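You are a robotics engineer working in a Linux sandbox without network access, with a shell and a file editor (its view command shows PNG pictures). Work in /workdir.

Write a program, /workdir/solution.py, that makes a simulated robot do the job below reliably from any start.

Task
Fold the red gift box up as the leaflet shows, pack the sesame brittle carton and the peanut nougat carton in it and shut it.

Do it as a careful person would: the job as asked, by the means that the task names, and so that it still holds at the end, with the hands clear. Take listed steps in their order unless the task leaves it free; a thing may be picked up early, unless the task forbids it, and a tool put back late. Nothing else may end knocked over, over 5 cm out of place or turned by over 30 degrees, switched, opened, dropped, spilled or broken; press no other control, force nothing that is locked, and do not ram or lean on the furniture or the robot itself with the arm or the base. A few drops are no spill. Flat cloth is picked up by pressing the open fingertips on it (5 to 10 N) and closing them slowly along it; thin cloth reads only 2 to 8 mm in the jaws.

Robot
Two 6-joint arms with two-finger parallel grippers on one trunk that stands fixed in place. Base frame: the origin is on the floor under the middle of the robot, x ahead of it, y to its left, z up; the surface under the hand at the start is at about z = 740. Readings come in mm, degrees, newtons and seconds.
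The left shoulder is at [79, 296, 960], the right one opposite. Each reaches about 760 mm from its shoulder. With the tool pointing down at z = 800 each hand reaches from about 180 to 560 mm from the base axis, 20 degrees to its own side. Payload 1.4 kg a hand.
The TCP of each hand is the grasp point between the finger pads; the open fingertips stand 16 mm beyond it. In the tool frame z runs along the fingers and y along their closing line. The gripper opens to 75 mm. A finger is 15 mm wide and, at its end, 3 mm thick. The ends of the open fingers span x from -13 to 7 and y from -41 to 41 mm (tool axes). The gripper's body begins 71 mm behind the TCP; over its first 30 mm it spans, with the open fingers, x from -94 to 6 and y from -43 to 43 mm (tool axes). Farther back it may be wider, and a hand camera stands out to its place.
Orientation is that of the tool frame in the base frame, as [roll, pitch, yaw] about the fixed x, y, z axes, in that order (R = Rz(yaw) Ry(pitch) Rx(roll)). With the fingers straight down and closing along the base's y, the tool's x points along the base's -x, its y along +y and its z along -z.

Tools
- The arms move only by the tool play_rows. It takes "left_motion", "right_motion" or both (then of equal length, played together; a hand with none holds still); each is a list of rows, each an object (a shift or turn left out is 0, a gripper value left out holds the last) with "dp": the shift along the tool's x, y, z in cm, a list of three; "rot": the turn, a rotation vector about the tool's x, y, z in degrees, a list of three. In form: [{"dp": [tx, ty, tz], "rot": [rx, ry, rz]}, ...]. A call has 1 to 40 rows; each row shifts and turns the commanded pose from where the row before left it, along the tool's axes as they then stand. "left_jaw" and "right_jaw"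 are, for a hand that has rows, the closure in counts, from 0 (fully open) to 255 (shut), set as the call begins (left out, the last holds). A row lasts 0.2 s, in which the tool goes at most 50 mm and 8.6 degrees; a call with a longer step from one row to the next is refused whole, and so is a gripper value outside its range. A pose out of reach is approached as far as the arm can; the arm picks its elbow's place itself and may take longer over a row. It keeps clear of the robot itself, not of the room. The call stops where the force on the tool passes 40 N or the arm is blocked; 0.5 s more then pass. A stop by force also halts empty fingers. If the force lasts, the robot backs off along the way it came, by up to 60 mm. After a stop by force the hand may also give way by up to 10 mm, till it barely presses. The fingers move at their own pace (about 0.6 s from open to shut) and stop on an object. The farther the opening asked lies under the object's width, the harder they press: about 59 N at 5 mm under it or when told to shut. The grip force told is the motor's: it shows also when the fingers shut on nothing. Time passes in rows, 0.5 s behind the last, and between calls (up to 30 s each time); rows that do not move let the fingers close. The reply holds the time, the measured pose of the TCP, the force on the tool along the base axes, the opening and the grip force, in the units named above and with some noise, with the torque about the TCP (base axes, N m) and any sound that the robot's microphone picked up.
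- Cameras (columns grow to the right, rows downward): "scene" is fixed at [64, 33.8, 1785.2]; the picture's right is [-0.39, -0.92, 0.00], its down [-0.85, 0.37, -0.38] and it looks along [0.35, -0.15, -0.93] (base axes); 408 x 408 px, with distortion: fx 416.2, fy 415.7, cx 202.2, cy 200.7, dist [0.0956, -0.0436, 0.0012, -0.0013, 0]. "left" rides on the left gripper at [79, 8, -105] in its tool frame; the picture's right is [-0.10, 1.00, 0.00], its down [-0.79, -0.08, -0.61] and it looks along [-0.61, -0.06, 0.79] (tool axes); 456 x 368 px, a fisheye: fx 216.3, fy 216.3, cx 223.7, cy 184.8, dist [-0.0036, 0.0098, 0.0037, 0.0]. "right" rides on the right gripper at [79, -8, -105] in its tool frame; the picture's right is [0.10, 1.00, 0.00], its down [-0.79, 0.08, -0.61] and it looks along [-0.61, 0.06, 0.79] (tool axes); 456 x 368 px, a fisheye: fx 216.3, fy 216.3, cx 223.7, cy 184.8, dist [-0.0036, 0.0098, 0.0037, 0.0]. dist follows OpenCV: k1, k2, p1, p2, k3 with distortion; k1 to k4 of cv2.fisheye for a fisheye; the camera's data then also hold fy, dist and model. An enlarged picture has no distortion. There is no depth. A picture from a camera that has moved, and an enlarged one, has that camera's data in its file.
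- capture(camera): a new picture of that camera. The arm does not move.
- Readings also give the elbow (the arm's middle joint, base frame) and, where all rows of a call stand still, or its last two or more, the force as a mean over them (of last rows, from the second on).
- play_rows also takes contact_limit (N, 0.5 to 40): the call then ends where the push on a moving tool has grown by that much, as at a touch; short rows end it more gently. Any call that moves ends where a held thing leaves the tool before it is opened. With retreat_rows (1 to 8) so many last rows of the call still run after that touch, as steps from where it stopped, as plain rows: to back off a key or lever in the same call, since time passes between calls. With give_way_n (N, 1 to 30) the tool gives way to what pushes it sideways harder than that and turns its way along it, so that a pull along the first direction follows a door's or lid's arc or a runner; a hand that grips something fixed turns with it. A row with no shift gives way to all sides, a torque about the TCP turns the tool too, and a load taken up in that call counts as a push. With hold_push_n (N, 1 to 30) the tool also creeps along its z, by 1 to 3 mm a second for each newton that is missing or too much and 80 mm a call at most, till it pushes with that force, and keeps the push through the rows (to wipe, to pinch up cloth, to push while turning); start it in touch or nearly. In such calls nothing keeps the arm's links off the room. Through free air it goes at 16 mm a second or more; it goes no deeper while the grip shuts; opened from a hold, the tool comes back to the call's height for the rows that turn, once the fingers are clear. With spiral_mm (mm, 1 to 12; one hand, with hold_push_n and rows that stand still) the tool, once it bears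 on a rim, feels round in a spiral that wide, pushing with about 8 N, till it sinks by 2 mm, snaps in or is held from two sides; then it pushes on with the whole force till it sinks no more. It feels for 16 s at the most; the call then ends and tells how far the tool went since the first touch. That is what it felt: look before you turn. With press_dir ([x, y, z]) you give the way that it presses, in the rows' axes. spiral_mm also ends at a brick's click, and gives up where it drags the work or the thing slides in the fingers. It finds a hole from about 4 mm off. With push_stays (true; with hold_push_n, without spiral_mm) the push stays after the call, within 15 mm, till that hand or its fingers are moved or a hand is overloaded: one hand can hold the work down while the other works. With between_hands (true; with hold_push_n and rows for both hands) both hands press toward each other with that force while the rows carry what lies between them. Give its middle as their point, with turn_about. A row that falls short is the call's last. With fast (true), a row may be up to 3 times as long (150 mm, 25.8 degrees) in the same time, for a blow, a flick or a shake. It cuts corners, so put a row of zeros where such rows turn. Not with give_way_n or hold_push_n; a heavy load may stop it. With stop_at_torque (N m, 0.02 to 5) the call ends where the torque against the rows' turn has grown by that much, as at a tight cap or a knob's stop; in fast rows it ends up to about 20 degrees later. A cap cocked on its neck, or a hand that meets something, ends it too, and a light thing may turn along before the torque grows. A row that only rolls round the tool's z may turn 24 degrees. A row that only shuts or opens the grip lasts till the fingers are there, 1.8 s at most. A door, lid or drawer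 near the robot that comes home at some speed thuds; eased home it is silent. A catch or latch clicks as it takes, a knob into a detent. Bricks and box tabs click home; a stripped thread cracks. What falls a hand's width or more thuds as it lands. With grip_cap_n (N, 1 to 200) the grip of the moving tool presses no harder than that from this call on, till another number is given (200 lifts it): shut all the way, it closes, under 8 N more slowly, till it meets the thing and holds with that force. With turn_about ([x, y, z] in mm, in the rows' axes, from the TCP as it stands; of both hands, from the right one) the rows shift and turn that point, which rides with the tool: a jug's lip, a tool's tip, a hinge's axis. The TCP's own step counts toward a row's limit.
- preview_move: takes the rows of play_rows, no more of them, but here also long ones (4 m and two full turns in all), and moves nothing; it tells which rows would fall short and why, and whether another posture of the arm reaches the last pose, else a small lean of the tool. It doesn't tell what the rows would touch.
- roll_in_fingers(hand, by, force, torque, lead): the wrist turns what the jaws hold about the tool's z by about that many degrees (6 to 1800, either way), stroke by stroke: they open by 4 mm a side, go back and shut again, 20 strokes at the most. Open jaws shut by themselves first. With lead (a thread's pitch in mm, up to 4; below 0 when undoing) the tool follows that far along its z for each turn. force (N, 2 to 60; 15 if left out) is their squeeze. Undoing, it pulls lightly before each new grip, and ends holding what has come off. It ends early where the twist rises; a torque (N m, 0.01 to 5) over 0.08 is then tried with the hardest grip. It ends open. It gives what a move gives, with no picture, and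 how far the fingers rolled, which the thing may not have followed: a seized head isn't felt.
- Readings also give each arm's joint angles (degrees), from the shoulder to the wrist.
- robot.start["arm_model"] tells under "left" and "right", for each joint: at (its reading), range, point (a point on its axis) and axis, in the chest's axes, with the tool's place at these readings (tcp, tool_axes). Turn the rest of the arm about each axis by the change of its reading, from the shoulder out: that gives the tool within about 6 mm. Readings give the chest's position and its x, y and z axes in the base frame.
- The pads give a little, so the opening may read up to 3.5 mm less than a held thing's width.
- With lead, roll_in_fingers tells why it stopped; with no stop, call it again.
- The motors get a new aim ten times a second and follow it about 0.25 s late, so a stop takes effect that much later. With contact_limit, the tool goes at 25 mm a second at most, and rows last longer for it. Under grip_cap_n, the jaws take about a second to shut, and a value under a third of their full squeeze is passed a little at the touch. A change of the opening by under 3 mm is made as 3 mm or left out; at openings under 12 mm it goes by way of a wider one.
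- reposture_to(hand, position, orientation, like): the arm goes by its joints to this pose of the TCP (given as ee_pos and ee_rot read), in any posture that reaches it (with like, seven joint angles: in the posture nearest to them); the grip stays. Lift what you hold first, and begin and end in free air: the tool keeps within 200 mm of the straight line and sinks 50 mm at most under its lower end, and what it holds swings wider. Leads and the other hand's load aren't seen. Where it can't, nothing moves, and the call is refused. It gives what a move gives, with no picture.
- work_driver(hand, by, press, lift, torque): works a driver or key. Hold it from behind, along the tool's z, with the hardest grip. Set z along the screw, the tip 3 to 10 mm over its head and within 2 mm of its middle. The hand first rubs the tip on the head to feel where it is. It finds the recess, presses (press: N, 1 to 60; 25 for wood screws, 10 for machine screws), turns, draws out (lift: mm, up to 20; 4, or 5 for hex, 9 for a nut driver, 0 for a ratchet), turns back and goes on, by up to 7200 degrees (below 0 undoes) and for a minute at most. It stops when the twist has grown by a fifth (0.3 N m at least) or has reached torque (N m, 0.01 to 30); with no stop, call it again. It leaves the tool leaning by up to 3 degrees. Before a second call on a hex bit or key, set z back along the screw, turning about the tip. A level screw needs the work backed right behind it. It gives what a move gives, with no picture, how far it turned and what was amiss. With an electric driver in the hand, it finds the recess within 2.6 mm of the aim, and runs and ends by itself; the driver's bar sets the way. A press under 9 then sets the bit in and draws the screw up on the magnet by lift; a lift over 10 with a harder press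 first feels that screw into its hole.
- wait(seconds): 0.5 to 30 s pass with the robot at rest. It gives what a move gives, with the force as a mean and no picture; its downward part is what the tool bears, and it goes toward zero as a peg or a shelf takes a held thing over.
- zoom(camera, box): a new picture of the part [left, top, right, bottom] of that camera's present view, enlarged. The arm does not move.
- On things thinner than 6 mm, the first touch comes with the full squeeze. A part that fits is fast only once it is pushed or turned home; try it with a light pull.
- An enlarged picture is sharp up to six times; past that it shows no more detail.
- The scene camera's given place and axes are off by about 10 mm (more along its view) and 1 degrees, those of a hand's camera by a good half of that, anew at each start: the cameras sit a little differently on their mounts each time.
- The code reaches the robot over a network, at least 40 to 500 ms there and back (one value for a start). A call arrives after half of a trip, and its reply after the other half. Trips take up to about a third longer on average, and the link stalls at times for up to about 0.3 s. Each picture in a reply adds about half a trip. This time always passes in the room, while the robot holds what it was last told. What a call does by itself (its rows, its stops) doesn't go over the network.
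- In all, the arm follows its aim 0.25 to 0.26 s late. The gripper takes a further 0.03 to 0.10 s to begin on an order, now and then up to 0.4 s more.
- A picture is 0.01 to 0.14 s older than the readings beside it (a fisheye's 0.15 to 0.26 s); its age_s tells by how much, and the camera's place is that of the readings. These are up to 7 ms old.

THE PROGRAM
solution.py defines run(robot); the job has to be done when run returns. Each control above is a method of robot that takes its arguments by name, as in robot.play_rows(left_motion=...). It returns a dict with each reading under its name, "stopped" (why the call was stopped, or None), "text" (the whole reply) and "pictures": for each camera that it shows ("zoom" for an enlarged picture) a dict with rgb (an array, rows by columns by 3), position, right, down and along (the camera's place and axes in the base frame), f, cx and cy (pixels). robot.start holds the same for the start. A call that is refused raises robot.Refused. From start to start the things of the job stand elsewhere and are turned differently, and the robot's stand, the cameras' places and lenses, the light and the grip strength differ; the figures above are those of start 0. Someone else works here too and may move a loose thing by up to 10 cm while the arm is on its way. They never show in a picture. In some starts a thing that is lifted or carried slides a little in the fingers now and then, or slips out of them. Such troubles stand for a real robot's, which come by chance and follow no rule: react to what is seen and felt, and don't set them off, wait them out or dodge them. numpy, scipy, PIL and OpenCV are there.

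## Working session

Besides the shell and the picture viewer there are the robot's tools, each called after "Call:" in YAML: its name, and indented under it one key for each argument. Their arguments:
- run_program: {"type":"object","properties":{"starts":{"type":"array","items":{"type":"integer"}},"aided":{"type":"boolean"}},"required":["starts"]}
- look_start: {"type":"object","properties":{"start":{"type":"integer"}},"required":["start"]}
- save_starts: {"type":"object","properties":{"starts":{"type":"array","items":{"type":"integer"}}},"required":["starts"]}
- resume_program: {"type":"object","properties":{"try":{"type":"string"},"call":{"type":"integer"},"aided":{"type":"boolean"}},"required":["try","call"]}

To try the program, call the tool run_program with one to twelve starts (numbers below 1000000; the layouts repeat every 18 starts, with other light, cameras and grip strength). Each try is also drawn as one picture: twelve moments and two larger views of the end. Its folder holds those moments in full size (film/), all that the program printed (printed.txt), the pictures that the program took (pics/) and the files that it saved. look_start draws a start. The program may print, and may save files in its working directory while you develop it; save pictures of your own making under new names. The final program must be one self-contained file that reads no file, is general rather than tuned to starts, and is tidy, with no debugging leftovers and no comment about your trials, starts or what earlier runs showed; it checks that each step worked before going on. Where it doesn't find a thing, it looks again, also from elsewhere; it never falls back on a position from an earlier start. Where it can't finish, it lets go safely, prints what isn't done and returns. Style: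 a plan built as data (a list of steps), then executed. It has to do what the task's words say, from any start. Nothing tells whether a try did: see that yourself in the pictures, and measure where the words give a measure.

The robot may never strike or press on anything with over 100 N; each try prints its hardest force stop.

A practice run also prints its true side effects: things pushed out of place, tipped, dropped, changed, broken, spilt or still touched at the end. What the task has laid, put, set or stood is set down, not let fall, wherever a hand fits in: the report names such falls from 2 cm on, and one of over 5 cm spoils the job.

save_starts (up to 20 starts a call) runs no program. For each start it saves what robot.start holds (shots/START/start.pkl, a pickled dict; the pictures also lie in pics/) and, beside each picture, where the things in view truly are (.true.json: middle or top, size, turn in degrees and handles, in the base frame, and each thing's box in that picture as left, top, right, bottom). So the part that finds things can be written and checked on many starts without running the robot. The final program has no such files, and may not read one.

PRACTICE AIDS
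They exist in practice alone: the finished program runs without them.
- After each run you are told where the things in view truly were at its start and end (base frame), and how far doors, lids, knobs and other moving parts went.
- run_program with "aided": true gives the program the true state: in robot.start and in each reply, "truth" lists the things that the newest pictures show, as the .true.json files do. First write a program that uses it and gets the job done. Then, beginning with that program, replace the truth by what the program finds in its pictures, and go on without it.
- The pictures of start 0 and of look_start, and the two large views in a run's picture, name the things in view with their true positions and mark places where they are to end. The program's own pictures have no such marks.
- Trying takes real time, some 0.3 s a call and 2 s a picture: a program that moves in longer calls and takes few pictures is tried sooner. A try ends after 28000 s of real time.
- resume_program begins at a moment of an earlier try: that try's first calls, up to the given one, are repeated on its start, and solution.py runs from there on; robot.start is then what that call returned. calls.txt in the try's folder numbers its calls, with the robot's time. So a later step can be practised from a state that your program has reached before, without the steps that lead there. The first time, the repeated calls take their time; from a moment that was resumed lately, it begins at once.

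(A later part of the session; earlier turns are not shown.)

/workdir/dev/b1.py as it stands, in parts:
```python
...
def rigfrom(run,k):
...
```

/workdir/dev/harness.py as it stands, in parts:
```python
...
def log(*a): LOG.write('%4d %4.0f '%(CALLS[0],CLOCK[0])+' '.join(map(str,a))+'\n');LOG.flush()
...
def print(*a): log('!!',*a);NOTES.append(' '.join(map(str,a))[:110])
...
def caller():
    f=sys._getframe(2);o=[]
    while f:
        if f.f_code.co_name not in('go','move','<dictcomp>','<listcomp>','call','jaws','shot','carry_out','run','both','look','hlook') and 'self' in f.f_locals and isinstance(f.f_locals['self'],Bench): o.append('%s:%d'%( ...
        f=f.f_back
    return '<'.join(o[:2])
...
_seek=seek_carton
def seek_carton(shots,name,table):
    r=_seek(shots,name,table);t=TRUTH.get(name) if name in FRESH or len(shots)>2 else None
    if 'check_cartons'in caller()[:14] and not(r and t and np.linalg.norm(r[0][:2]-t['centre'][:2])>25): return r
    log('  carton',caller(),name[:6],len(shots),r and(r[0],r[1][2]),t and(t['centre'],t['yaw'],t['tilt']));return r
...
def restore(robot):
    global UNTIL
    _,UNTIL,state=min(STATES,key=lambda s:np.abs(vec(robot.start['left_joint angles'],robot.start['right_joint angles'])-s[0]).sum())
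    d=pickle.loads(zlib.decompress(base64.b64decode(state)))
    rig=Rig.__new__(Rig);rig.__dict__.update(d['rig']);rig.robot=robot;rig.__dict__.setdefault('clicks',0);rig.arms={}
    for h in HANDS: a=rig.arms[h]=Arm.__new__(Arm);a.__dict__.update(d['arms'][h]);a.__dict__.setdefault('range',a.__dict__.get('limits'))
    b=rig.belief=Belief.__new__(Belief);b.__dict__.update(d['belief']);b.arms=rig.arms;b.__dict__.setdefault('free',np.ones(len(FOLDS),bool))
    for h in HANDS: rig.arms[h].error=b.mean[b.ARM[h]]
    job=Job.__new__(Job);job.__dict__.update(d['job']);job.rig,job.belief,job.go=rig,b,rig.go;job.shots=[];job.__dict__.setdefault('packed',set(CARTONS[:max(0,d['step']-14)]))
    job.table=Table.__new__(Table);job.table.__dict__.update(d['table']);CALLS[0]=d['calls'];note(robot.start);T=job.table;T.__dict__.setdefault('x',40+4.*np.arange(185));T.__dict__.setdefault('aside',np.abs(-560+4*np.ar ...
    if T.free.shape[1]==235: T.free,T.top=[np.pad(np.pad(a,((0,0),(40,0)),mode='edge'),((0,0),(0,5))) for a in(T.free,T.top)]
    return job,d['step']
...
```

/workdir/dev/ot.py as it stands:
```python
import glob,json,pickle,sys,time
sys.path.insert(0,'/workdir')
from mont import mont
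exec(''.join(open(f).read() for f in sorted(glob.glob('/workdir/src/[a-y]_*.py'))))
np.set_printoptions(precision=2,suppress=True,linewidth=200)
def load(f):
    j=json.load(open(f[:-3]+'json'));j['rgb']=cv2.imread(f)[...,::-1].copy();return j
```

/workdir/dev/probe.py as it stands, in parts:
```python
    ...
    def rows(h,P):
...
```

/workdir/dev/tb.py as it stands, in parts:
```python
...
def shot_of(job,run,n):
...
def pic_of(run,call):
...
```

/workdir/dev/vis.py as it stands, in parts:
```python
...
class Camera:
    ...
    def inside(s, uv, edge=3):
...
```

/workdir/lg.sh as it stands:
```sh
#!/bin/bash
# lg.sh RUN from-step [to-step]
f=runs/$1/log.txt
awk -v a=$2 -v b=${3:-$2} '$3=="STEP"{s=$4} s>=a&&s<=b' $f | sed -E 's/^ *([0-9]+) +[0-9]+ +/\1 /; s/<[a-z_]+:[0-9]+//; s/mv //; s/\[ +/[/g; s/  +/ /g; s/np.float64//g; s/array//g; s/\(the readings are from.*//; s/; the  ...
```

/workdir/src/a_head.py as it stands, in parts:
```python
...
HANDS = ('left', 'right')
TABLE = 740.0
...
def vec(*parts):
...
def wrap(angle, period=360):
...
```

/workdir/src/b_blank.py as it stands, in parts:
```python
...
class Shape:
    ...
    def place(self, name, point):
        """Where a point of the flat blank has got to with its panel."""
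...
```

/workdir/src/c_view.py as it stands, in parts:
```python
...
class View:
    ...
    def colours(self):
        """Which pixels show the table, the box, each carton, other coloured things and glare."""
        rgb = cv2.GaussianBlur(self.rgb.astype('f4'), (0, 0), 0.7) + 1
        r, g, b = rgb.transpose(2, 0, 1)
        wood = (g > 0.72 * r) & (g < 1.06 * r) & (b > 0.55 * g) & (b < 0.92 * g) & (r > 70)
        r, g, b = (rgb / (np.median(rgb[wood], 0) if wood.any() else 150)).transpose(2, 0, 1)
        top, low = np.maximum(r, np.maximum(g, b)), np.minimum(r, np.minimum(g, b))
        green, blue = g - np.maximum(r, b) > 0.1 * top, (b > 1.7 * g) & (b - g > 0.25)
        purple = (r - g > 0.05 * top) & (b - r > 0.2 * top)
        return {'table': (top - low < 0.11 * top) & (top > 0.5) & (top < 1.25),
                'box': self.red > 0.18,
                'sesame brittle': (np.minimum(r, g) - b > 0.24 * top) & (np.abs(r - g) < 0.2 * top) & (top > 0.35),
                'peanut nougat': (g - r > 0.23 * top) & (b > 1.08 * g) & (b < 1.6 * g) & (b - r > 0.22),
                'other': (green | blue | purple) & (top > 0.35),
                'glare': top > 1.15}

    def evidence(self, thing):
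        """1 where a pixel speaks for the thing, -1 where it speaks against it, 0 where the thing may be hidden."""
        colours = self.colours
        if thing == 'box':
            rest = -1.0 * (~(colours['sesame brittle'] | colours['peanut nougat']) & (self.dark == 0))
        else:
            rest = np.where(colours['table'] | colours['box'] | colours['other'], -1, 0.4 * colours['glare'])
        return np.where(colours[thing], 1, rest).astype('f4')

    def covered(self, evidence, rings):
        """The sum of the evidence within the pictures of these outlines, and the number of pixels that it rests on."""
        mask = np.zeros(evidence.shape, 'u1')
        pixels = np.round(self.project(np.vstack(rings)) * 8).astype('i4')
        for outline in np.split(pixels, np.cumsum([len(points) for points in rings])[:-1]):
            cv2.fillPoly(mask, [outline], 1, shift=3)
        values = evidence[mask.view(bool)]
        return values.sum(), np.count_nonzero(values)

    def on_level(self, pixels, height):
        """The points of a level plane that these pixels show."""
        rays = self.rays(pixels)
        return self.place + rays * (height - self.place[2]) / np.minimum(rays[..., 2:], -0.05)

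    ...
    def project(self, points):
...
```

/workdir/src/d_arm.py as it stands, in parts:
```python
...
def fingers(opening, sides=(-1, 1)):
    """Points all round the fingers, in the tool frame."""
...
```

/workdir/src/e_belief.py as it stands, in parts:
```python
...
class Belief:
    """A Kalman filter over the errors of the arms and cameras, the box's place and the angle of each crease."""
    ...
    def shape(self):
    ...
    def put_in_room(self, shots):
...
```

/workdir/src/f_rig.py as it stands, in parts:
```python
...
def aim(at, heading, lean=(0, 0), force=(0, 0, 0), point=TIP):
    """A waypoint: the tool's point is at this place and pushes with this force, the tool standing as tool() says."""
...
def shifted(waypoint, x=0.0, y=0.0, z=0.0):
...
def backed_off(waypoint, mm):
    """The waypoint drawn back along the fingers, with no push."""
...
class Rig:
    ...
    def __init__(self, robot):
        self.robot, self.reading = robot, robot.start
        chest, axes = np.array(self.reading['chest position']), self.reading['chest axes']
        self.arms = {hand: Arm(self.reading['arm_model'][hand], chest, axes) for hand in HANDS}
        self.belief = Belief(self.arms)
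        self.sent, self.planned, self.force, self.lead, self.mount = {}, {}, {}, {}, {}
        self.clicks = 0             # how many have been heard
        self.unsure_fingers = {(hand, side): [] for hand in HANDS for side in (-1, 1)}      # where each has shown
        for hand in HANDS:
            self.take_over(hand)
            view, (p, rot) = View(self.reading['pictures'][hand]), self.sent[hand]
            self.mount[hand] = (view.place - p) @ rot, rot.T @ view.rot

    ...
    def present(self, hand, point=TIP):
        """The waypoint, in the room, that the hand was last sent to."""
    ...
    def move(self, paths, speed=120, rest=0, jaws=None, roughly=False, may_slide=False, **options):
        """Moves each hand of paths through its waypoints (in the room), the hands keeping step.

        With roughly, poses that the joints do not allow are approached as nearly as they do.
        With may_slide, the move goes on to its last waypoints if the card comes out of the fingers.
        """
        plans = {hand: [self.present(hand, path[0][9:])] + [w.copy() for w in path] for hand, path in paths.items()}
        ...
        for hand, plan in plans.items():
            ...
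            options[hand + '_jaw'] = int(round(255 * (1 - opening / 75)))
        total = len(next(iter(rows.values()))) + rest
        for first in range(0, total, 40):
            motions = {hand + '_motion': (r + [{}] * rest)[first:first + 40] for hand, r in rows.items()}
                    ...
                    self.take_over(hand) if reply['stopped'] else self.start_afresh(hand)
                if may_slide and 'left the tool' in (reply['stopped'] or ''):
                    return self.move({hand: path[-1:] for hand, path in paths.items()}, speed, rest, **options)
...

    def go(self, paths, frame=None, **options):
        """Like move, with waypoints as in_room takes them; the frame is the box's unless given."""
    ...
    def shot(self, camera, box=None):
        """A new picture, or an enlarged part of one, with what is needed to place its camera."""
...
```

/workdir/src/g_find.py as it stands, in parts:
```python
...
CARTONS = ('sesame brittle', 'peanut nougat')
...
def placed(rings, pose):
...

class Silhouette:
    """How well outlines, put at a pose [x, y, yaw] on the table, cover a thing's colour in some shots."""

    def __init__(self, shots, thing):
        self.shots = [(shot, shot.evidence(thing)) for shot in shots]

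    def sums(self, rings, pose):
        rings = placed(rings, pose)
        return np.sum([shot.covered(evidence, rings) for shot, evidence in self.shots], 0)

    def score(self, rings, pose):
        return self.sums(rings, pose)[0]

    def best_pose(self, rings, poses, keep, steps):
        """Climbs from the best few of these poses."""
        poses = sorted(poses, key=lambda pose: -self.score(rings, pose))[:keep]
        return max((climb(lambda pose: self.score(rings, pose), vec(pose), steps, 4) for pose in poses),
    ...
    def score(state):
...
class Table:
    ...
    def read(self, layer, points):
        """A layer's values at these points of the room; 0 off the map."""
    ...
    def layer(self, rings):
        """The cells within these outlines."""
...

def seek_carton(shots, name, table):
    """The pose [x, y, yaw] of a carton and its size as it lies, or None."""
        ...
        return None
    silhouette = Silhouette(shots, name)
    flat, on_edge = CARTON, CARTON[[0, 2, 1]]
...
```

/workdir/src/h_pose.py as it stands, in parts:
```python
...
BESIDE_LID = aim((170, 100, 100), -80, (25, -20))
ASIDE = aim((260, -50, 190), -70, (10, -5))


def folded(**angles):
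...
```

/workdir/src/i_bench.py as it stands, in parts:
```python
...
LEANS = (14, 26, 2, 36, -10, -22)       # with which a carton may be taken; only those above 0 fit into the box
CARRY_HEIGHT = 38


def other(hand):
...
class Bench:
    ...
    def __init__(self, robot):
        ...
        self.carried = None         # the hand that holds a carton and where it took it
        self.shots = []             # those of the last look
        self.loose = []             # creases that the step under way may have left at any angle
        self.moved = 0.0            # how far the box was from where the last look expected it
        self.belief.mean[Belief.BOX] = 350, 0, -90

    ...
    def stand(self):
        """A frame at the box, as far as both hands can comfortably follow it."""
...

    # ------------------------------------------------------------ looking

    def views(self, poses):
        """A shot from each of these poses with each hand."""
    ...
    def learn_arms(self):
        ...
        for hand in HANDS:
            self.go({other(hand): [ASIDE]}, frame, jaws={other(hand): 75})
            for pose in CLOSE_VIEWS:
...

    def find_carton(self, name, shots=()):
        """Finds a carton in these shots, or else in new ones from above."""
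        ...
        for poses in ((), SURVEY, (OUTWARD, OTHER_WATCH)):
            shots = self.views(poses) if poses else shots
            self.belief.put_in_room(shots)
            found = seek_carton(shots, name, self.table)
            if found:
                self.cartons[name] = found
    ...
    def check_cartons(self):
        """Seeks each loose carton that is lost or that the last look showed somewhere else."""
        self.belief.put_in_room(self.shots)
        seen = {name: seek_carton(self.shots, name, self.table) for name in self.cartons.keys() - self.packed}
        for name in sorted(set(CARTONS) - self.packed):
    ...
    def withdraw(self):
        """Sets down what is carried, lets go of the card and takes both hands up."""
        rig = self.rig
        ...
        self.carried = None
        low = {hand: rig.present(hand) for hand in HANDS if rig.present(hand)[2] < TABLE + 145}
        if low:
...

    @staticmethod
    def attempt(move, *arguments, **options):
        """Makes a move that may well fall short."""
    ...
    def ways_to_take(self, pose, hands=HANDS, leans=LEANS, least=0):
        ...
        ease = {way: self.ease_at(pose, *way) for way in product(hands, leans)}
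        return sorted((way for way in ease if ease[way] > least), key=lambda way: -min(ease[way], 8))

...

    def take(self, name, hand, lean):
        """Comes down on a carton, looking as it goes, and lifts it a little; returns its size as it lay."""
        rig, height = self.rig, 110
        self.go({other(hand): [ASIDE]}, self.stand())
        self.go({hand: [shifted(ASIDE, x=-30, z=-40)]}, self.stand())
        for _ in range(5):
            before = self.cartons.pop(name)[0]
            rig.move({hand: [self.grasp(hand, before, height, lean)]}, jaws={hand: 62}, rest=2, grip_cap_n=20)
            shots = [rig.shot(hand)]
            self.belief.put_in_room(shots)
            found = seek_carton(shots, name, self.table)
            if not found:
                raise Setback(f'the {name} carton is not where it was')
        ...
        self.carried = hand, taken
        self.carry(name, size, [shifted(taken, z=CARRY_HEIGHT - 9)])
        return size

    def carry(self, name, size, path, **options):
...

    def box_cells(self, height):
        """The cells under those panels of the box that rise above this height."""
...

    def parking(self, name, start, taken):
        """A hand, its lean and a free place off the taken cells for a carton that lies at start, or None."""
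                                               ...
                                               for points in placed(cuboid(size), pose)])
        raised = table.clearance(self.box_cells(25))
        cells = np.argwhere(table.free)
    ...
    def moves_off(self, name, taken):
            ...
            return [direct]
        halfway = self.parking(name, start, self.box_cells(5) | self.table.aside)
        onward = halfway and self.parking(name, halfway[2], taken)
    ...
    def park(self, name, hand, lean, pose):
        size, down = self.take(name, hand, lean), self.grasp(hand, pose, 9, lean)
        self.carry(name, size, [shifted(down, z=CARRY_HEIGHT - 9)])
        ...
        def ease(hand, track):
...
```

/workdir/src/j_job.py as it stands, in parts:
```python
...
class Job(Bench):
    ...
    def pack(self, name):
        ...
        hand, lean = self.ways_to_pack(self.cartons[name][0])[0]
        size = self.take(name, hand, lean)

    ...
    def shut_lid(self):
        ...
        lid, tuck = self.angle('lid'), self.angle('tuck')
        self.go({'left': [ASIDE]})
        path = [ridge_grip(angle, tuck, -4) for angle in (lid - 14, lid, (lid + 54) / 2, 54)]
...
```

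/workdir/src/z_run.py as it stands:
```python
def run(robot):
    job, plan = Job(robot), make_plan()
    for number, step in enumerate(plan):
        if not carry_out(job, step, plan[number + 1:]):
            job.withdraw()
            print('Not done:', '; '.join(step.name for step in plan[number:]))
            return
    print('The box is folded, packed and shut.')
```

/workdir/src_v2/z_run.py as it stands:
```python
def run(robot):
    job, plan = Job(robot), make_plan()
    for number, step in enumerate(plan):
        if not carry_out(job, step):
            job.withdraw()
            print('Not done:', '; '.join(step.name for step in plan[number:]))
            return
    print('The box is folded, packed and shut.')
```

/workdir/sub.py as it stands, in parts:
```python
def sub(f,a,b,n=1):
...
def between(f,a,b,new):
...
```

```bash
cd /workdir && W=260 ./lg.sh 078_start31 13 | head -42; echo; W=260 ./lg.sh 078_start32 12 13 | grep -n -B6 -A6 "passed" | head -40
```

```text
436 STEP 13 roll the right inner wall in
437 pinch_front_wall:1563 l[-46 -54 100] d[-1 -1 -2] F[-2 -2 1] o40.1 
438 pinch_front_wall:1564 l[-46 -54 37] d[2 -1 -1] F[-1 0 3] o40.1 
439 pinch:1553 l[-46 -54 37] d[1 -1 -1] F[-1 0 2] o1.7 g56 
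440 look lock_side_wall:1798 r 0.81 [361.1 -3.3 270.4] (374 -2 -90) lid=-21 ro=46 rt=0/7* ri=9/1* rfe=80/86* rbe=82 rw=22/22
441 roll_over:1788 r[194 -18 56] d[1 -1 0] F[0 -1 2] o49.4 
442 roll_over:1789 r[84 -18 90] d[0 -2 -2] F[4 -2 2] o49.4 
443 bend:1613 r[72 -18 82] d[1 -2 -2] F[3 -2 1] o49.4 
444 bend:1613 r[64 -19 71] d[1 -2 -2] F[1 -1 2] o49.4 
445 bend:1613 r[60 -19 59] d[2 -2 -2] F[2 -1 3] o49.7 
446 bend:1613 r[61 -19 45] d[3 -2 -1] F[2 -1 1] o49.4 
447 bend:1613 r[66 -19 34] d[-2 -1 1] F[2 -1 3] o49.7 
448 roll_over:1792 r[68 -20 20] d[-2 -2 -4] F[0 2 2] o25.7 
449 press_tabs_home:1764 r[76 -20 20] d[-4 -2 -4] F[1 -1 -1] o5.5 g56 stopped in row 2 (right hand): the force on the tool passed its limit at 40 N 
449 !! roll the right inner wall in: a move fell short (stopped in row 2 (right hand): the force on the tool passed its limit at 40 N 
450 withdraw:1303 l[-46 -53 37] d[0 0 0] F[0 0 0] o21.6 r[72 -21 16] d[0 0 0] F[0 0 0] o25.4 
451 withdraw:1307 l[-73 -53 79] d[0 -2 -2] F[1 1 -2] o21.6 
452 withdraw:1308 l[-73 -53 160] d[-1 0 -2] F[1 -1 -2] o21.6 
453 withdraw:1307 r[72 -33 65] d[1 -2 -3] F[0 0 -3] o25.4 
454 withdraw:1308 r[72 -33 160] d[2 -2 -3] F[-2 1 -2] o25.7 
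455 watch:1215 l[-150 -40 150] d[0 -1 0] F[2 2 0] o74.9 r[150 -40 150] d[-1 0 0] F[-1 3 0] o74.9 
459 look find_box:1263 lr 0.20 [373.1 -28. 269.3] (344 -14 -107 tilt 72) lid=-21 ro=38/52* rt=-5/56* ri=61/55* rfe=80/87* rbe=82/86 rw=22/21
459 look find_box:1263 lr 0.19 [374.1 -31.8 266.6] (344 -14 -107 tilt 72) lid=-21 ro=41/52* rt=0/56* ri=50/55 rfe=80/87* rbe=82/86 rw=22/21
460 watch:1215 l[-170 -70 190] d[1 1 2] F[0 1 -1] o74.9 r[170 -70 190] d[1 0 0] F[1 -1 -2] o74.9 
464 look find_box:1263 lr 0.23 [391.1 -42.3 205.9] (344 -14 -107 tilt 72) lid=-21 ro=94/52* rt=27/56* ri=-2/55* rfe=80/87* rbe=82/86 rw=22/21
464 look find_box:1263 lr 0.28 [402.4 -69.3 184.4] (344 -14 -107 tilt 72) lid=-21 ro=82/52* rt=-4/56* ri=30/55* rfe=80/87* rbe=82/86 rw=22/21
465 watch:1215 l[-200 -40 210] d[0 -1 -2] F[0 1 0] o74.9 r[200 -40 210] d[1 0 -2] F[0 -2 -1] o74.9 
469 look find_box:1263 lr 0.26 [382.1 -24.3 264.4] (344 -14 -107 tilt 72) lid=-21 ro=43/52* rt=16/56* ri=52/55 rfe=80/87* rbe=82/86 rw=22/21
469 look find_box:1263 lr 0.27 [377.6 -33.5 262.4] (344 -14 -107 tilt 72) lid=-21 ro=55/52 rt=-6/56* ri=68/55* rfe=80/87* rbe=82/86 rw=22/21
470 watch:1215 l[-190 10 190] d[0 -2 0] F[1 3 0] o74.9 r[190 10 190] d[-1 0 0] F[-1 2 1] o74.9 
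474 look find_box:1263 lr 0.11 [370.1 -21.3 268.9] (344 -14 -107 tilt 72) lid=-21 ro=39/52* rt=4/56* ri=65/55* rfe=80/87* rbe=82/86 rw=22/21
474 look find_box:1263 lr 0.15 [394.1 -74.8 320.4] (344 -14 -107 tilt 72) lid=-21 ro=76/52* rt=81/56* ri=85/55* rfe=80/87* rbe=82/86 rw=22/21
474 !! roll the right inner wall in: the box was not found
475 watch:1215 l[-150 -40 150] d[0 0 1] F[1 1 2] o74.9 r[150 -40 150] d[0 0 1] F[1 1 0] o74.9 
479 look find_box:1263 lr 0.21 [373.1 -27.3 270.4] (344 -14 -107 tilt 72) lid=-21 ro=37/52* rt=23/56* ri=36/55* rfe=80/87* rbe=82/86 rw=22/21
479 look find_box:1263 lr 0.20 [376.1 -28.8 267.9] (344 -14 -107 tilt 72) lid=-21 ro=37/52* rt=21/56* ri=39/55* rfe=80/87* rbe=82/86 rw=22/21
480 watch:1215 l[-170 -70 190] d[0 -1 -2] F[-2 -1 -2] o74.9 r[170 -70 190] d[0 0 1] F[1 1 -2] o74.9 
484 look find_box:1263 lr 0.19 [386.6 -45.3 212.3] (344 -14 -107 tilt 72) lid=-21 ro=94/52* rt=85/56* ri=68/55* rfe=80/87* rbe=82/86 rw=22/21
484 look find_box:1263 lr 0.24 [399.6 -63.8 185.8] (344 -14 -107 tilt 72) lid=-21 ro=86/52* rt=-8/56* ri=32/55* rfe=80/87* rbe=82/86 rw=22/21
485 watch:1215 l[-200 -40 210] d[0 -1 -2] F[-1 -2 -1] o74.9 r[200 -40 210] d[0 0 -2] F[1 -3 0] o74.9 
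489 look find_box:1263 lr 0.27 [380.6 -24.3 262.9] (344 -14 -107 tilt 72) lid=-21 ro=47/52 rt=-3/56* ri=65/55* rfe=80/87* rbe=82/86 rw=22/21
489 look find_box:1263 lr 0.27 [380.6 -27.3 262.9] (344 -14 -107 tilt 72) lid=-21 ro=49/52 rt=8/56* ri=54/55 rfe=80/87* rbe=82/86 rw=22/21

16-360 bend:1613 l[-72 -18 82] d[0 -2 -2] F[-2 -2 2] o49.6 
17-361 bend:1613 l[-64 -19 71] d[-1 -1 -3] F[-3 -3 2] o49.6 
18-362 bend:1613 l[-60 -19 59] d[-1 -1 -1] F[-1 -1 2] o49.6 
19-363 bend:1613 l[-61 -19 45] d[-1 -1 -1] F[-3 -2 2] o49.6 
20-364 bend:1613 l[-66 -19 34] d[3 1 2] F[-1 -1 2] o49.6 
21-365 roll_over:1792 l[-68 -20 20] d[0 -2 -5] F[2 1 0] o26.0 
22:366 press_tabs_home:1764 l[-76 -20 20] d[4 -2 -6] F[-1 -1 2] o5.5 g54 stopped in row 2 (right hand): the force on the tool passed its limit at 40 N 
23:366 !! roll the left inner wall in: a move fell short (stopped in row 2 (right hand): the force on the tool passed its limit at 40 N 
24-367 withdraw:1303 l[-73 -21 15] d[1 0 1] F[1 1 0] o25.4 r[47 -49 35] d[0 0 0] F[0 0 -1] o21.6 
25-368 withdraw:1307 l[-72 -33 63] d[1 -1 -1] F[1 2 -1] o25.4 
26-369 withdraw:1308 l[-72 -33 160] d[-1 0 -16] F[2 1 -8] o27.5 g12 
27-370 withdraw:1307 r[74 -50 77] d[-29 6 -3] F[0 -1 0] o21.6 stopped in row 5 (left hand): the held thing left the tool
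28-370 !! while letting go: a move fell short (stopped in row 5 (left hand): the held thing left the tool
29-371 withdraw:1308 r[46 -44 160] d[2 -2 -2] F[0 0 -2] o21.6 
```

```bash
cd /workdir && cat /tmp/c.py; cat dev/b1.py; cat dev/tb.py; cat build.py
```

```text
__name__='x';exec(open('/workdir/dev/b1.py').read());exec(open('/workdir/dev/tb.py').read())
run='078_start20';j=rigfrom(run,14);ims=[]
for n in [pic_of(run,c) for c in(464,468,469,473,474,488)]:
    s=shot_of(j,run,n);j.belief.put_in_room([s]);m=s.colours['sesame brittle'];im=s.rgb.copy();im2=s.rgb.copy();im2[m]=0,255,0
    c=s.project(vec(376,-6,758)).astype(int);x0,y0=np.clip(c-[80,65],0,[296,238]);ims.append(cv2.resize(np.vstack([a[y0:y0+130,x0:x0+160] for a in(im,im2)])[...,::-1],None,fx=1.6,fy=1.6))
    print(n,s.rgb[c[1],c[0]],m.sum(),seek_carton([s],'sesame brittle',j.table))
cv2.imwrite('/workdir/pics/m0.png',np.hstack(ims))
exec(open('/workdir/dev/ot.py').read());exec(open('/workdir/dev/clear.py').read())
def rigfrom(run,k):
    d=pickle.load(open('/workdir/runs/%s/ck_%02d.pkl'%(run,k),'rb'))
    rig=Rig.__new__(Rig);rig.__dict__.update(d['rig']);rig.arms={}
    for h in HANDS: a=rig.arms[h]=Arm.__new__(Arm);a.__dict__.update(d['arms'][h]);a.__dict__.setdefault('range',a.__dict__.get('limits'))
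    b=rig.belief=Belief.__new__(Belief);b.__dict__.update(d['belief']);b.arms=rig.arms
    for h in HANDS: rig.arms[h].error=b.mean[b.ARM[h]]
    job=Job.__new__(Job);job.__dict__.update(d['job']);job.rig,job.belief,job.go=rig,b,rig.go
    job.table=Table.__new__(Table);job.table.__dict__.update(d['table'])
    T=job.table;T.__dict__.setdefault('x',40+4.*np.arange(185));T.__dict__.setdefault('aside',np.abs(-560+4*np.arange(280))>130)
    if T.free.shape[1]==235: T.free,T.top=[np.pad(np.pad(a,((0,0),(40,0)),mode='edge'),((0,0),(0,5))) for a in(T.free,T.top)]
    return job
if __name__=='__main__':
  for run,pose in(('072_start10',vec(248,166.4,59.3)),('072_start1',vec(200,253,9.5))):
    j=rigfrom(run,4);a=j.rig.arms['left'];print(a.error,j.cartons)
    for z in(50,42,37,9):
        w=j.grasp('left',pose,z,14);q,ok=j.rig.posture('left',w);p,R,_,_=a.chain(q)
        print(z,w[3],p.round(),(p+HAND_CORNERS@R.T).round().tolist(),body_gap(cloud(a,q,62,'left')),a.clears_body(q))
  OUT,A=pickle.load(open('/workdir/runs/058_start3/probe.pkl','rb'));D=pickle.load(open('/workdir/dev/bound.pkl','rb'))
  a=Arm.__new__(Arm);a.__dict__.update(A['right']);B=D['body',"the arm would meet the robot's body"]
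  print(len(B),np.mean([a.clears_body(q['right']) for q in B]),{k:len(v) for k,v in D.items()})
  for q in B:
    if a.clears_body(q['right']):
        p,R,_,_=a.chain(q['right']);print(p.round(),(p+HAND_CORNERS@R.T).round().tolist(),body_gap(cloud(a,q['right'],75,'right')))
  print(OUT[0][2]);print(OUT[-1][2]);print([t for _,_,t in OUT if 'short' not in t][:2])
from scipy.optimize import least_squares
import cv2,os
def load(run,name):
    d=json.load(open(f'/workdir/runs/{run}/pics/{name}.json'))
    d['rgb']=cv2.imread(f'/workdir/runs/{run}/pics/{name}.png')[...,::-1].copy();return d
def shot_of(job,run,n):
    s=View(load(run,n));h=n.split('_')[1];a=job.rig.arms[h];s.camera=h;s.mount=job.rig.mount[h];s.lead=np.zeros(6);s.play=0.5
    rot=s.rot@s.mount[1].T;p=s.place-rot@s.mount[0]
    s.q=least_squares(lambda q:vec(a.chain(q)[0]-p,3*rotvec(a.chain(q)[1]@rot.T)),vec(30,30,90,50,90,0)).x
    return s
def survey_shots(job,run):
    N=[os.path.basename(f)[:-4] for f in sorted(glob.glob(f'/workdir/runs/{run}/pics/*t.png'))][2:16]
    S=[shot_of(job,run,n) for n in N];job.belief.put_in_room(S);return S
def pic_of(run,call):
    C=[l.split() for l in open(f'/workdir/runs/{run}/calls.txt') if l[0].isdigit()];C=[int(c[0]) for c in C if c[-1] in('capture','zoom')]
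    N=sorted((os.path.basename(f)[:-4] for f in glob.glob(f'/workdir/runs/{run}/pics/*.png')),key=lambda n:int(n.split('_')[0]))
    return N[len(N)-len(C)+C.index(call)]
import sys,glob,base64,zlib,pickle,argparse
a=argparse.ArgumentParser();a.add_argument('mode');a.add_argument('--ck',default='');a.add_argument('--until',type=int,default=99);a.add_argument('--peek',default='');a.add_argument('--extra');a=a.parse_args()
s=''.join(open(f).read() for f in sorted(glob.glob('/workdir/src/[a-y]_*.py')))
if a.mode=='final': s+=open('/workdir/src/z_run.py').read()
else:
    cks=[]
    for c in filter(None,a.ck.split(',')):
        r,k=c.split(':');k,*u=k.split('-');f=glob.glob('/workdir/runs/%s/ck_%02d.pkl'%(r,int(k)))[0];ck=open(f,'rb').read();d=pickle.loads(ck);print('resume',f.split('/')[-2],'call',d['calls'])
        R=d['rig']['reading'];cks.append((list(map(float,list(R['left_joint angles'])+list(R['right_joint angles']))),int(u[0]) if u else a.until,base64.b64encode(zlib.compress(ck))))
    s+='UNTIL=%d;PEEK=%r\nSTATES=%r\n'%(a.until,[p for p in a.peek.split(',') if p],cks)
    s+=open('/workdir/dev/harness.py').read()
    for e in filter(None,(a.extra or '').split(',')): s+=open('/workdir/dev/%s.py'%e).read()
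compile(s,'solution.py','exec');open('/workdir/solution.py','w').write(s)
```

```bash
cd /workdir && cat > /tmp/c2.py <<'EOF'
__name__='x';exec(open('/workdir/dev/b1.py').read());exec(open('/workdir/dev/tb.py').read())
run='078_start20';j=rigfrom(run,14)
s=shot_of(j,run,pic_of(run,464));j.belief.put_in_room([s])
rgb = cv2.GaussianBlur(s.rgb.astype('f4'), (0, 0), 0.7) + 1
r,g,b=rgb.transpose(2,0,1)
wood = (g > 0.72 * r) & (g < 1.06 * r) & (b > 0.55 * g) & (b < 0.92 * g) & (r > 70)
w=np.median(rgb[wood],0);print(w)
for y in range(-55,56,10):
    c=s.project(vec(392,y,758)).astype(int);print(y,c,s.rgb[c[1],c[0]],(rgb[c[1],c[0]]/w).round(2).tolist(),[k for k,v in s.colours.items() if v[c[1],c[0]]])
cv2.imwrite('/workdir/pics/m0.png',cv2.resize(s.rgb[...,::-1],None,fx=2,fy=2))
EOF
python3 /tmp/c2.py
```

```text
[215.57 187.38 145.47]
-55 [191  59] [210 175 107] [0.9800000190734863, 0.9399999976158142, 0.7400000095367432] []
-45 [191  70] [236 209 152] [1.090000033378601, 1.1100000143051147, 1.059999942779541] ['table']
-35 [190  80] [255 255 214] [1.190000057220459, 1.3700000047683716, 1.4800000190734863] ['glare']
-25 [190  90] [253 254 246] [1.1799999475479126, 1.3600000143051147, 1.7000000476837158] ['glare']
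-15 [190 100] [255 255 255] [1.190000057220459, 1.3600000143051147, 1.7599999904632568] ['glare']
-5 [190 109] [255 255 255] [1.190000057220459, 1.3600000143051147, 1.75] ['glare']
5 [190 118] [253 246 211] [1.1799999475479126, 1.309999942779541, 1.4600000381469727] ['glare']
15 [190 126] [228 204 152] [1.059999942779541, 1.090000033378601, 1.059999942779541] ['table']
25 [190 134] [209 182 126] [0.9599999785423279, 0.9700000286102295, 0.8600000143051147] ['table']
35 [190 141] [194 163  97] [0.8999999761581421, 0.8700000047683716, 0.6700000166893005] []
45 [190 148] [183 147  71] [0.8500000238418579, 0.7900000214576721, 0.5] ['sesame brittle']
55 [190 155] [31  8  6] [0.15000000596046448, 0.05000000074505806, 0.03999999910593033] ['box']
```

View /workdir/pics/m0.png

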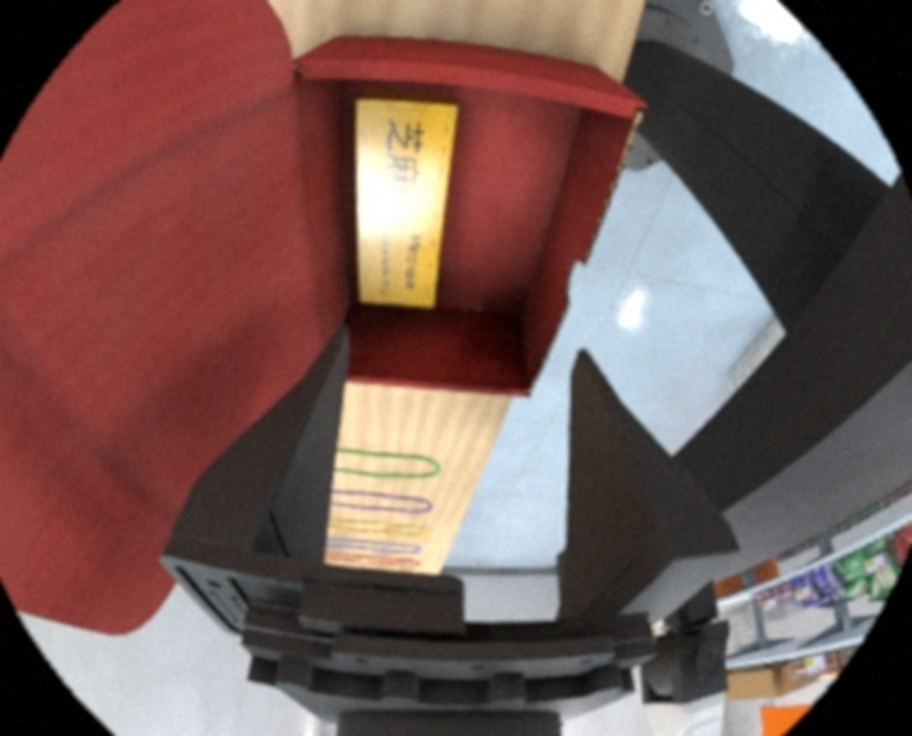

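```bash
cd /workdir && grep -h "carton take" runs/07*/log.txt | wc -l; grep "  carton " runs/07*/log.txt | grep None | grep -v "078_start20" | cut -c1-170 | head -30; grep "  carton " runs/078_start20/log.txt | cut -c1-200 | head -20
```

```text
210
runs/072_start1/log.txt: 249  515   carton find_carton:1231<clear:1366 sesame 0 None ([280.0, 254.0, 749.0], -170.0, 0)
runs/072_start1/log.txt: 279  570   carton find_carton:1231<clear:1366 sesame 0 None ([282.0, 256.0, 749.0], -170.0, 0)
runs/072_start5/log.txt: 705 1284   carton take:1298<clear:1369 peanut 1 None ([362.0, 4.0, 751.0], 100.0, 0)
runs/072_start5/log.txt: 711 1292   carton find_carton:1231<clear:1366 peanut 0 None ([362.0, 4.0, 751.0], 100.0, 0)
runs/072_start5/log.txt: 717 1300   carton find_carton:1231<clear:1366 peanut 4 None ([362.0, 4.0, 751.0], 100.0, 0)
runs/072_start5/log.txt: 723 1303   carton find_carton:1231<clear:1366 peanut 4 None ([362.0, 4.0, 751.0], 100.0, 0)
runs/072_start8/log.txt:  84  145   carton find_carton:1231<clear:1366 peanut 0 None ([592.0, 211.0, 749.0], 120.0, 0)
runs/075_start4/log.txt: 131  195   carton find_carton:1255<check_cartons:1270 sesame 0 None ([272.0, 456.0, 753.0], 150.0, 0)
runs/078_start33/log.txt:  64   89   carton find_carton:1274<check_cartons:1289 sesame 0 None ([295.0, 74.0, 749.0], -57.0, 0)
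runs/078_start33/log.txt:  86  118   carton find_carton:1274<check_cartons:1289 sesame 0 None ([295.0, 74.0, 749.0], -57.0, 0)
runs/078_start33/log.txt: 108  147   carton find_carton:1274<check_cartons:1289 sesame 0 None ([295.0, 74.0, 749.0], -57.0, 0)
runs/078_start33/log.txt: 131  176   carton find_carton:1274<check_cartons:1289 sesame 0 None ([295.0, 74.0, 749.0], -57.0, 0)
  45   60   carton find_carton:1274<survey:1198 sesame 13 (array([377.8,  34.1, 174.6]), np.float64(18.0)) ([371.0, 37.0, 749.0], -6.0, 0)
  45   60   carton find_carton:1274<survey:1198 peanut 13 (array([562. , 162. , 149.4]), np.float64(18.0)) ([554.0, 164.0, 749.0], 149.0, 0)
  54   76   carton take:1361<park:1462 peanut 1 (array([561.7, 160.1, 148.5]), np.float64(18.0)) ([554.0, 164.0, 749.0], 149.0, 0)
  56   78   carton take:1361<park:1462 peanut 1 (array([560.5, 161.8, 149.3]), np.float64(18.0)) ([554.0, 164.0, 749.0], 149.0, 0)
  67   94   carton find_carton:1274<set_down:1397 peanut 1 (array([575.9, 184.7, 150.1]), np.float64(18.0)) ([569.0, 188.0, 749.0], 150.0, 0)
  77  112   carton take:1361<park:1462 sesame 1 (array([378.5,  35.2, 174.2]), np.float64(18.0)) ([371.0, 37.0, 749.0], -6.0, 0)
  79  114   carton take:1361<park:1462 sesame 1 (array([378.9,  33.6, 174.3]), np.float64(18.0)) ([371.0, 37.0, 749.0], -6.0, 0)
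  90  134   carton find_carton:1274<set_down:1397 sesame 1 (array([ 377.7, -455.1,  180.7]), np.float64(18.0)) ([369.0, -457.0, 749.0], 0.0, 0)
 449  825   carton take:1361<pack:1820 sesame 1 (array([ 372.7, -459.3,   -0.4]), np.float64(18.0)) ([369.0, -457.0, 749.0], 0.0, 0)
 451  827   carton take:1361<pack:1820 sesame 1 (array([ 374.9, -459.4, -180. ]), np.float64(18.0)) ([369.0, -457.0, 749.0], 0.0, 0)
 464  854   carton find_carton:1274<set_down:1397 sesame 1 None ([376.0, -6.0, 751.0], 90.0, 0)
 474  865   carton find_carton:1274<set_down:1397 sesame 4 None ([376.0, -6.0, 751.0], 90.0, 0)
 484  876   carton find_carton:1274<set_down:1397 sesame 4 None ([376.0, -6.0, 751.0], 90.0, 0)
 489  881   carton find_carton:1274<check_cartons:1289 sesame 0 None ([376.0, -6.0, 751.0], 90.0, 0)
 499  892   carton find_carton:1274<check_cartons:1289 sesame 4 None ([376.0, -6.0, 751.0], 90.0, 0)
 509  902   carton find_carton:1274<check_cartons:1289 sesame 4 None ([376.0, -6.0, 751.0], 90.0, 0)
 514  908   carton find_carton:1274<check_cartons:1289 sesame 0 None ([376.0, -6.0, 751.0], 90.0, 0)
 524  919   carton find_carton:1274<check_cartons:1289 sesame 4 None ([376.0, -6.0, 751.0], 90.0, 0)
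 534  929   carton find_carton:1274<check_cartons:1289 sesame 4 None ([376.0, -6.0, 751.0], 90.0, 0)
 539  934   carton find_carton:1274<check_cartons:1289 sesame 0 None ([376.0, -6.0, 751.0], 90.0, 0)
```

```bash
cd /workdir && cp -r src src_v4 && cat > /tmp/e1.py <<'EOF'
import sys;sys.path.insert(0,'/workdir')
from sub import *
# --- glare and hidden cartons
sub('c_view.py',"""        purple = (r - g > 0.05 * top) & (b - r > 0.2 * top)
""","""        purple = (r - g > 0.05 * top) & (b - r > 0.2 * top)
        white = cv2.erode(((r > 1.05) & (g > 1.2) & (b > 1.35)).astype('u1'), np.ones((5, 5)))
""")
sub('c_view.py',"""                'glare': top > 1.15}""","""                'glare': top > 1.15,
                'sheen': cv2.distanceTransform(1 - white, cv2.DIST_L2, 3) < 22}""")
sub('c_view.py','''"""Which pixels show the table, the box, each carton, other coloured things and glare."""''','''"""Which pixels show the table, the box, each carton, other coloured things, glare and the sheen round it."""''')
sub('c_view.py',"""            rest = np.where(colours['table'] | colours['box'] | colours['other'], -1, 0.4 * colours['glare'])""",
"""            against = colours['table'] & ~colours['sheen'] | colours['box'] | colours['other']
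            rest = np.where(against, -1, 0.4 * colours['glare'])""")
between('c_view.py',"    def covered(self, evidence, rings):","    def on_level(",'''    def inside(self, rings):
        """Which pixels are within the pictures of these outlines."""
        mask = np.zeros(self.rgb.shape[:2], 'u1')
        if rings:
            pixels = np.round(self.project(np.vstack(rings)) * 8).astype('i4')
            for outline in np.split(pixels, np.cumsum([len(points) for points in rings])[:-1]):
                cv2.fillPoly(mask, [outline], 1, shift=3)
        return mask.view(bool)

''')
between('g_find.py',"class Silhouette:","    def score(self, rings, pose):",'''class Silhouette:
    """How well outlines, put at a pose [x, y, yaw] on the table, cover a thing's colour in some shots.

    Screens are the outlines of what may hide the thing.
    """

    def __init__(self, shots, thing, screens=()):
        self.shots = [(shot, np.maximum(shot.evidence(thing), shot.inside(screens) - np.float32(1))) for shot in shots]

    def sums(self, rings, pose):
        """The sum of the evidence within the outlines, and the number of pixels that it rests on."""
        rings = placed(rings, pose)
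        values = np.concatenate([evidence[shot.inside(rings)] for shot, evidence in self.shots])
        return values.sum(), np.count_nonzero(values)

''')
sub('g_find.py',"def seek_carton(shots, name, table):","def seek_carton(shots, name, table, screens):")
sub('g_find.py',"silhouette = Silhouette(shots, name)","silhouette = Silhouette(shots, name, screens)")
sub('i_bench.py',"""    def find_carton(self, name, shots=()):""",'''    def panels(self, height):
        """The outlines, in the room, of those panels of the box that rise above this height."""
        return [points for points in placed(self.belief.shape.rings(), self.belief.pose) if points[:, 2].max() > TABLE + height]

    def seek(self, name, shots):
        self.belief.put_in_room(shots)
        return seek_carton(shots, name, self.table, self.panels(25))

    def find_carton(self, name, shots=()):''')
sub('i_bench.py',"""            shots = self.views(poses) if poses else shots
            self.belief.put_in_room(shots)
            found = seek_carton(shots, name, self.table)
""","""            found = self.seek(name, self.views(poses) if poses else shots)
""")
sub('i_bench.py',"""        self.belief.put_in_room(self.shots)
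        seen = {name: seek_carton(self.shots, name, self.table) for""","""        seen = {name: self.seek(name, self.shots) for""")
sub('i_bench.py',"""            shots = [rig.shot(hand)]
            self.belief.put_in_room(shots)
            found = seek_carton(shots, name, self.table)
""","""            found = self.seek(name, [rig.shot(hand)])
""")
between('i_bench.py',"    def box_cells(self, height):","    def parking(","")
sub('i_bench.py',"self.box_cells(25)","table.layer(self.panels(25))")
sub('i_bench.py',"self.box_cells(5)","self.table.layer(self.panels(5))")
# --- letting go
between('i_bench.py',"        low = {hand: rig.present(hand) for hand in HANDS if","    @staticmethod",'''        for hand in sorted(HANDS, key=lambda hand: hand not in rig.working):
            here, opening = rig.present(hand), rig.opening(hand)
            if here[2] < TABLE + 145:
                jaws = {hand: np.clip(opening + 10, 38, 75) if opening > 0.5 else 0}
                self.attempt(rig.move, {hand: [backed_off(here, 0)]}, jaws=jaws, rest=3, grip_cap_n=200)
                self.attempt(rig.move, {hand: [backed_off(here, 50)]}, speed=50)
                self.attempt(rig.move, {hand: [shifted(rig.present(hand), z=max(0, TABLE + 160 - rig.present(hand)[2]))]})

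''')
sub('i_bench.py','''"""Sets down what is carried, lets go of the card and takes both hands up."""''','''"""Sets down what is carried and takes the hands off the card: last the one that has been holding it still."""''')
sub('f_rig.py',"""        self.clicks = 0             # how many have been heard
""","""        self.clicks = 0             # how many have been heard
        self.working = HANDS        # the hands that were moved last
""")
sub('f_rig.py',"""        total = len(next(iter(rows.values()))) + rest
""","""        self.working, total = tuple(paths), len(next(iter(rows.values()))) + rest
""")
sub('f_rig.py',"""                if may_slide and 'left the tool' in (reply['stopped'] or ''):""","""                if may_slide and reply['stopped']:""")
sub('f_rig.py',"""With may_slide, the move goes on to its last waypoints if the card comes out of the fingers.""","""With may_slide, the move goes on to its last waypoints once if it stops, as where the card slips or jolts.""")
# --- making way
sub('i_bench.py',"""    # ------------------------------------------------------------ looking

""",'''    def make_way(self, hand, *places):
        """Takes the other hand well away from one that is to work at these places."""
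        side = 1 if hand == 'right' else -1
        beyond = np.clip(max(side * place[1] for place in places), 0, 120)
        self.go({other(hand): [ASIDE]}, MIDDLE + vec(0, side * beyond, 0), jaws={other(hand): 75})

    # ------------------------------------------------------------ looking

''')
sub('i_bench.py',"CARRY_HEIGHT = 38\n","CARRY_HEIGHT = 38\nMIDDLE = vec(350, 0, -90)   # a frame between the hands\n")
sub('i_bench.py',"self.belief.mean[Belief.BOX] = 350, 0, -90","self.belief.mean[Belief.BOX] = MIDDLE")
sub('i_bench.py',"self.go({other(hand): [ASIDE]}, frame, jaws={other(hand): 75})","self.make_way(hand, frame)")
sub('i_bench.py',"def take(self, name, hand, lean):","def take(self, name, hand, lean, goal):")
sub('i_bench.py','''"""Comes down on a carton, looking as it goes, and lifts it a little; returns its size as it lay."""''','''"""Comes down on a carton that is to go to a goal, looking as it goes, and lifts it; returns its size as it lay."""''')
sub('i_bench.py',"""        self.go({other(hand): [ASIDE]}, self.stand())
        self.go({hand: [shifted(ASIDE, x=-30, z=-40)]}, self.stand())
""","""        self.unfinished[hand, lean] += 1
        self.make_way(hand, self.cartons[name][0], goal)
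        self.go({hand: [BESIDE_BOX]}, MIDDLE)
""")
sub('i_bench.py',"""        self.carry(name, size, [shifted(taken, z=CARRY_HEIGHT - 9)])
""","""        self.carry(name, size, [shifted(taken, z=CARRY_HEIGHT - 9)])
        self.unfinished[hand, lean] -= 1
""")
sub('i_bench.py',"""        self.shots = []             # those""","""        self.unfinished = Counter()     # how often a hand, with a lean, has not got a carton up
        self.shots = []             # those""")
sub('i_bench.py',"key=lambda way: -min(ease[way], 8))","key=lambda way: (self.unfinished[way], -min(ease[way], 8)))")
sub('i_bench.py',"self.take(name, hand, lean), self.grasp","self.take(name, hand, lean, pose), self.grasp")
sub('i_bench.py',"self.go({hand: [shifted(ASIDE, x=-30, z=-40)]}, self.stand())","self.go({hand: [BESIDE_BOX]}, MIDDLE)")
sub('h_pose.py',"ASIDE = aim((260, -50, 190), -70, (10, -5))\n","ASIDE = aim((260, -50, 190), -70, (10, -5))\nBESIDE_BOX = shifted(ASIDE, x=-30, z=-40)\n")
sub('j_job.py',"self.go({other(hand): [ASIDE]}, self.stand())","self.make_way(hand, self.belief.pose)")
sub('j_job.py',"self.go({'left': [ASIDE]})","self.make_way('right', self.belief.pose)")
sub('j_job.py',"size = self.take(name, hand, lean)","size = self.take(name, hand, lean, self.belief.pose)")
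EOF
python3 /tmp/e1.py; cat sub.py; sed -n 1,25p src/a_head.py; grep -n "covered(" src/*.py dev/*.py | head
```

```text
def sub(f,a,b,n=1):
    p='/workdir/'+(f if '/' in f else 'src/'+f);s=open(p).read();assert s.count(a)>=1,(f,a);assert n!=1 or s.count(a)==1,('many',f,a);open(p,'w').write(s.replace(a,b))
def between(f,a,b,new):
    p='/workdir/'+(f if '/' in f else 'src/'+f);s=open(p).read();i=s.index(a);j=s.index(b,i) if b else len(s);open(p,'w').write(s[:i]+new+s[j:])
"""Folds the red gift box from its flat blank, packs the two cartons and shuts the lid.

Lengths are in mm and angles in degrees. The box frame has its origin in the middle of the box's floor,
on the table, with y toward the lid and z up.
"""
from collections import namedtuple
from functools import cached_property, partial
from itertools import combinations, product

import cv2
import numpy as np
from scipy.spatial.transform import Rotation

HANDS = ('left', 'right')
TABLE = 740.0
UP = np.array([0.0, 0.0, 1.0])


class Setback(Exception):
    """Something did not go as planned; the step may be tried again."""


def vec(*parts):
    return np.hstack(parts).astype(float)
```

```bash
cd /workdir && python3 - <<'EOF'
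from sub import *
sub('a_head.py',"from collections import namedtuple","from collections import Counter, namedtuple")
sub('dev/harness.py',"def seek_carton(shots,name,table):\n    r=_seek(shots,name,table)","def seek_carton(shots,name,table,screens):\n    r=_seek(shots,name,table,screens)")
sub('dev/harness.py',"if 'check_cartons'in caller()[:14] and","if 'check_cartons'in caller() and 'find_carton' not in caller() and")
sub('dev/harness.py',"rig.__dict__.setdefault('clicks',0);","rig.__dict__.setdefault('clicks',0);rig.__dict__.setdefault('working',HANDS);")
sub('dev/harness.py',"job.shots=[];","job.shots=[];job.__dict__.setdefault('unfinished',Counter());")
sub('dev/harness.py',"'both','look','hlook')","'both','look','hlook','seek')")
sub('dev/b1.py',"job.rig,job.belief,job.go=rig,b,rig.go\n","job.rig,job.belief,job.go=rig,b,rig.go;job.__dict__.setdefault('unfinished',Counter())\n")
EOF
cat dev/ot.py | head -5
cat > /tmp/c3.py <<'EOF'
__name__='x';exec(open('/workdir/dev/b1.py').read());exec(open('/workdir/dev/tb.py').read())
import re,sys
for run in sys.argv[1:]:
    k=0
    for l in open(f'/workdir/runs/{run}/log.txt'):
        w=l.split()
        if len(w)>3 and w[2]=='STEP': k=int(w[3])
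        if len(w)>5 and w[2]=='carton' and w[5]=='1' and k>0:
            j=rigfrom(run,k);s=shot_of(j,run,pic_of(run,int(w[0])));name=[c for c in CARTONS if c.startswith(w[4])][0]
            r=j.seek(name,[s]);m=re.search(r'array\(\[(.*?)\]',l);old=vec([float(x) for x in m.group(1).split(',')]) if m else None
            d=None if r is None or old is None else vec(r[0][:2]-old[:2],wrap(r[0][2]-old[2],180))
            if d is None or np.abs(d).max()>2: print(run,k,w[0],w[3][:10],name[:6],'new',r and r[0].round(1),'old',old)
            else: print('.',end='')
EOF
for r in 078_start20 078_start18 078_start21 078_start25 078_start26 078_start28 078_start11; do python3 /tmp/c3.py $r > /tmp/c3_$r.txt & done; wait; cat /tmp/c3_078*.txt
```

```text
import glob,json,pickle,sys,time
sys.path.insert(0,'/workdir')
from mont import mont
exec(''.join(open(f).read() for f in sorted(glob.glob('/workdir/src/[a-y]_*.py'))))
np.set_printoptions(precision=2,suppress=True,linewidth=200)
078_start11 1 52 take:1361< sesame new [361.  226.4 134.4] old [358.3 224.7 133.1]
.............078_start18 4 142 find_carto sesame new [520.8 226.9 149.8] old [524.7 223.2 149.7]
078_start18 14 399 take:1361< sesame new [524.1 225.9 150.1] old [522.1 225.9 149.9]
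....078_start18 15 438 find_carto peanut new [323.8 -12.7  91.3] old [325.  -10.5  90.4]
078_start20 1 54 take:1361< peanut new [560.8 163.7 149.8] old [561.7 160.1 148.5]
078_start20 1 56 take:1361< peanut new [560.4 159.5 149.1] old [560.5 161.8 149.3]
......078_start20 14 464 find_carto sesame new [383.3  -4.   88.7] old None
....078_start21 1 80 take:1361< sesame new [470.1  67.2 173.1] old [474.8  67.7 173.3]
......078_start21 15 488 find_carto peanut new [325.7 -13.6  90.5] old [327.9 -10.1  90.6]
078_start25 1 55 take:1361< sesame new [387.3 235.1 161.8] old [384.9 234.7 160.6]
..078_start25 1 78 take:1361< peanut new [ 539.2  162.2 -159.1] old [ 537.   163.9 -157.9]
......078_start25 15 510 take:1361< peanut new [528.6 208.9 151. ] old [531.1 206.  150.8]
078_start25 15 523 find_carto peanut new [327.6 -16.9  88.2] old [330.  -15.4  88.3]
....078_start26 1 73 find_carto sesame new [544.8 185.2 123.2] old [544.  182.9 123. ]
078_start26 1 83 take:1361< peanut new [ 415.3  103.8 -178.2] old [ 417.8  103.3 -178.3]
078_start26 1 85 take:1361< peanut new [ 415.   103.6 -177.9] old [ 417.2  102.8 -178. ]
............078_start28 14 439 find_carto sesame new [382.3 -13.8  87.7] old [380.4 -16.   88.5]
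078_start28 15 448 take:1361< peanut new [505.  227.4 157.9] old [502.5 226.6 157.8]
078_start28 15 450 take:1361< peanut new [504.6 226.5 158. ] old [506.1 223.9 157.8]
.
```

```bash
cd /workdir && python3 - <<'EOF'
s=open('/tmp/c3.py').read()
a=s.index(";m=re.search");b=s.index("\n",a)
s=s[:a]+";sh=s.colours['sheen'].copy();s.colours['sheen'][:]=False;old=seek_carton([s],name,j.table,());old=old and old[0]"+s[b:]
s=s.replace("np.abs(d).max()>2","np.abs(d).max()>1")
open('/tmp/c3.py','w').write(s)
EOF
for r in 078_start20 078_start18 078_start21 078_start25 078_start26 078_start28 078_start11; do python3 /tmp/c3.py $r > /tmp/c3_$r.txt & done; wait; cat /tmp/c3_078*.txt
```

```text
...........................078_start20 14 449 take:1361< sesame new [ 372.2 -461.1  179.6] old [ 373.39 -461.23    0.32]
.078_start20 14 464 find_carto sesame new [383.3  -4.   88.7] old None
...........078_start21 15 488 find_carto peanut new [325.7 -13.6  90.5] old [325.71 -11.55  90.46]
......................078_start26 14 468 find_carto sesame new [383.4 -16.7  87.2] old [384.36 -13.66  88.24]
............
```

```bash
cd /workdir && python3 build.py dev
```

```text
(no output)
```

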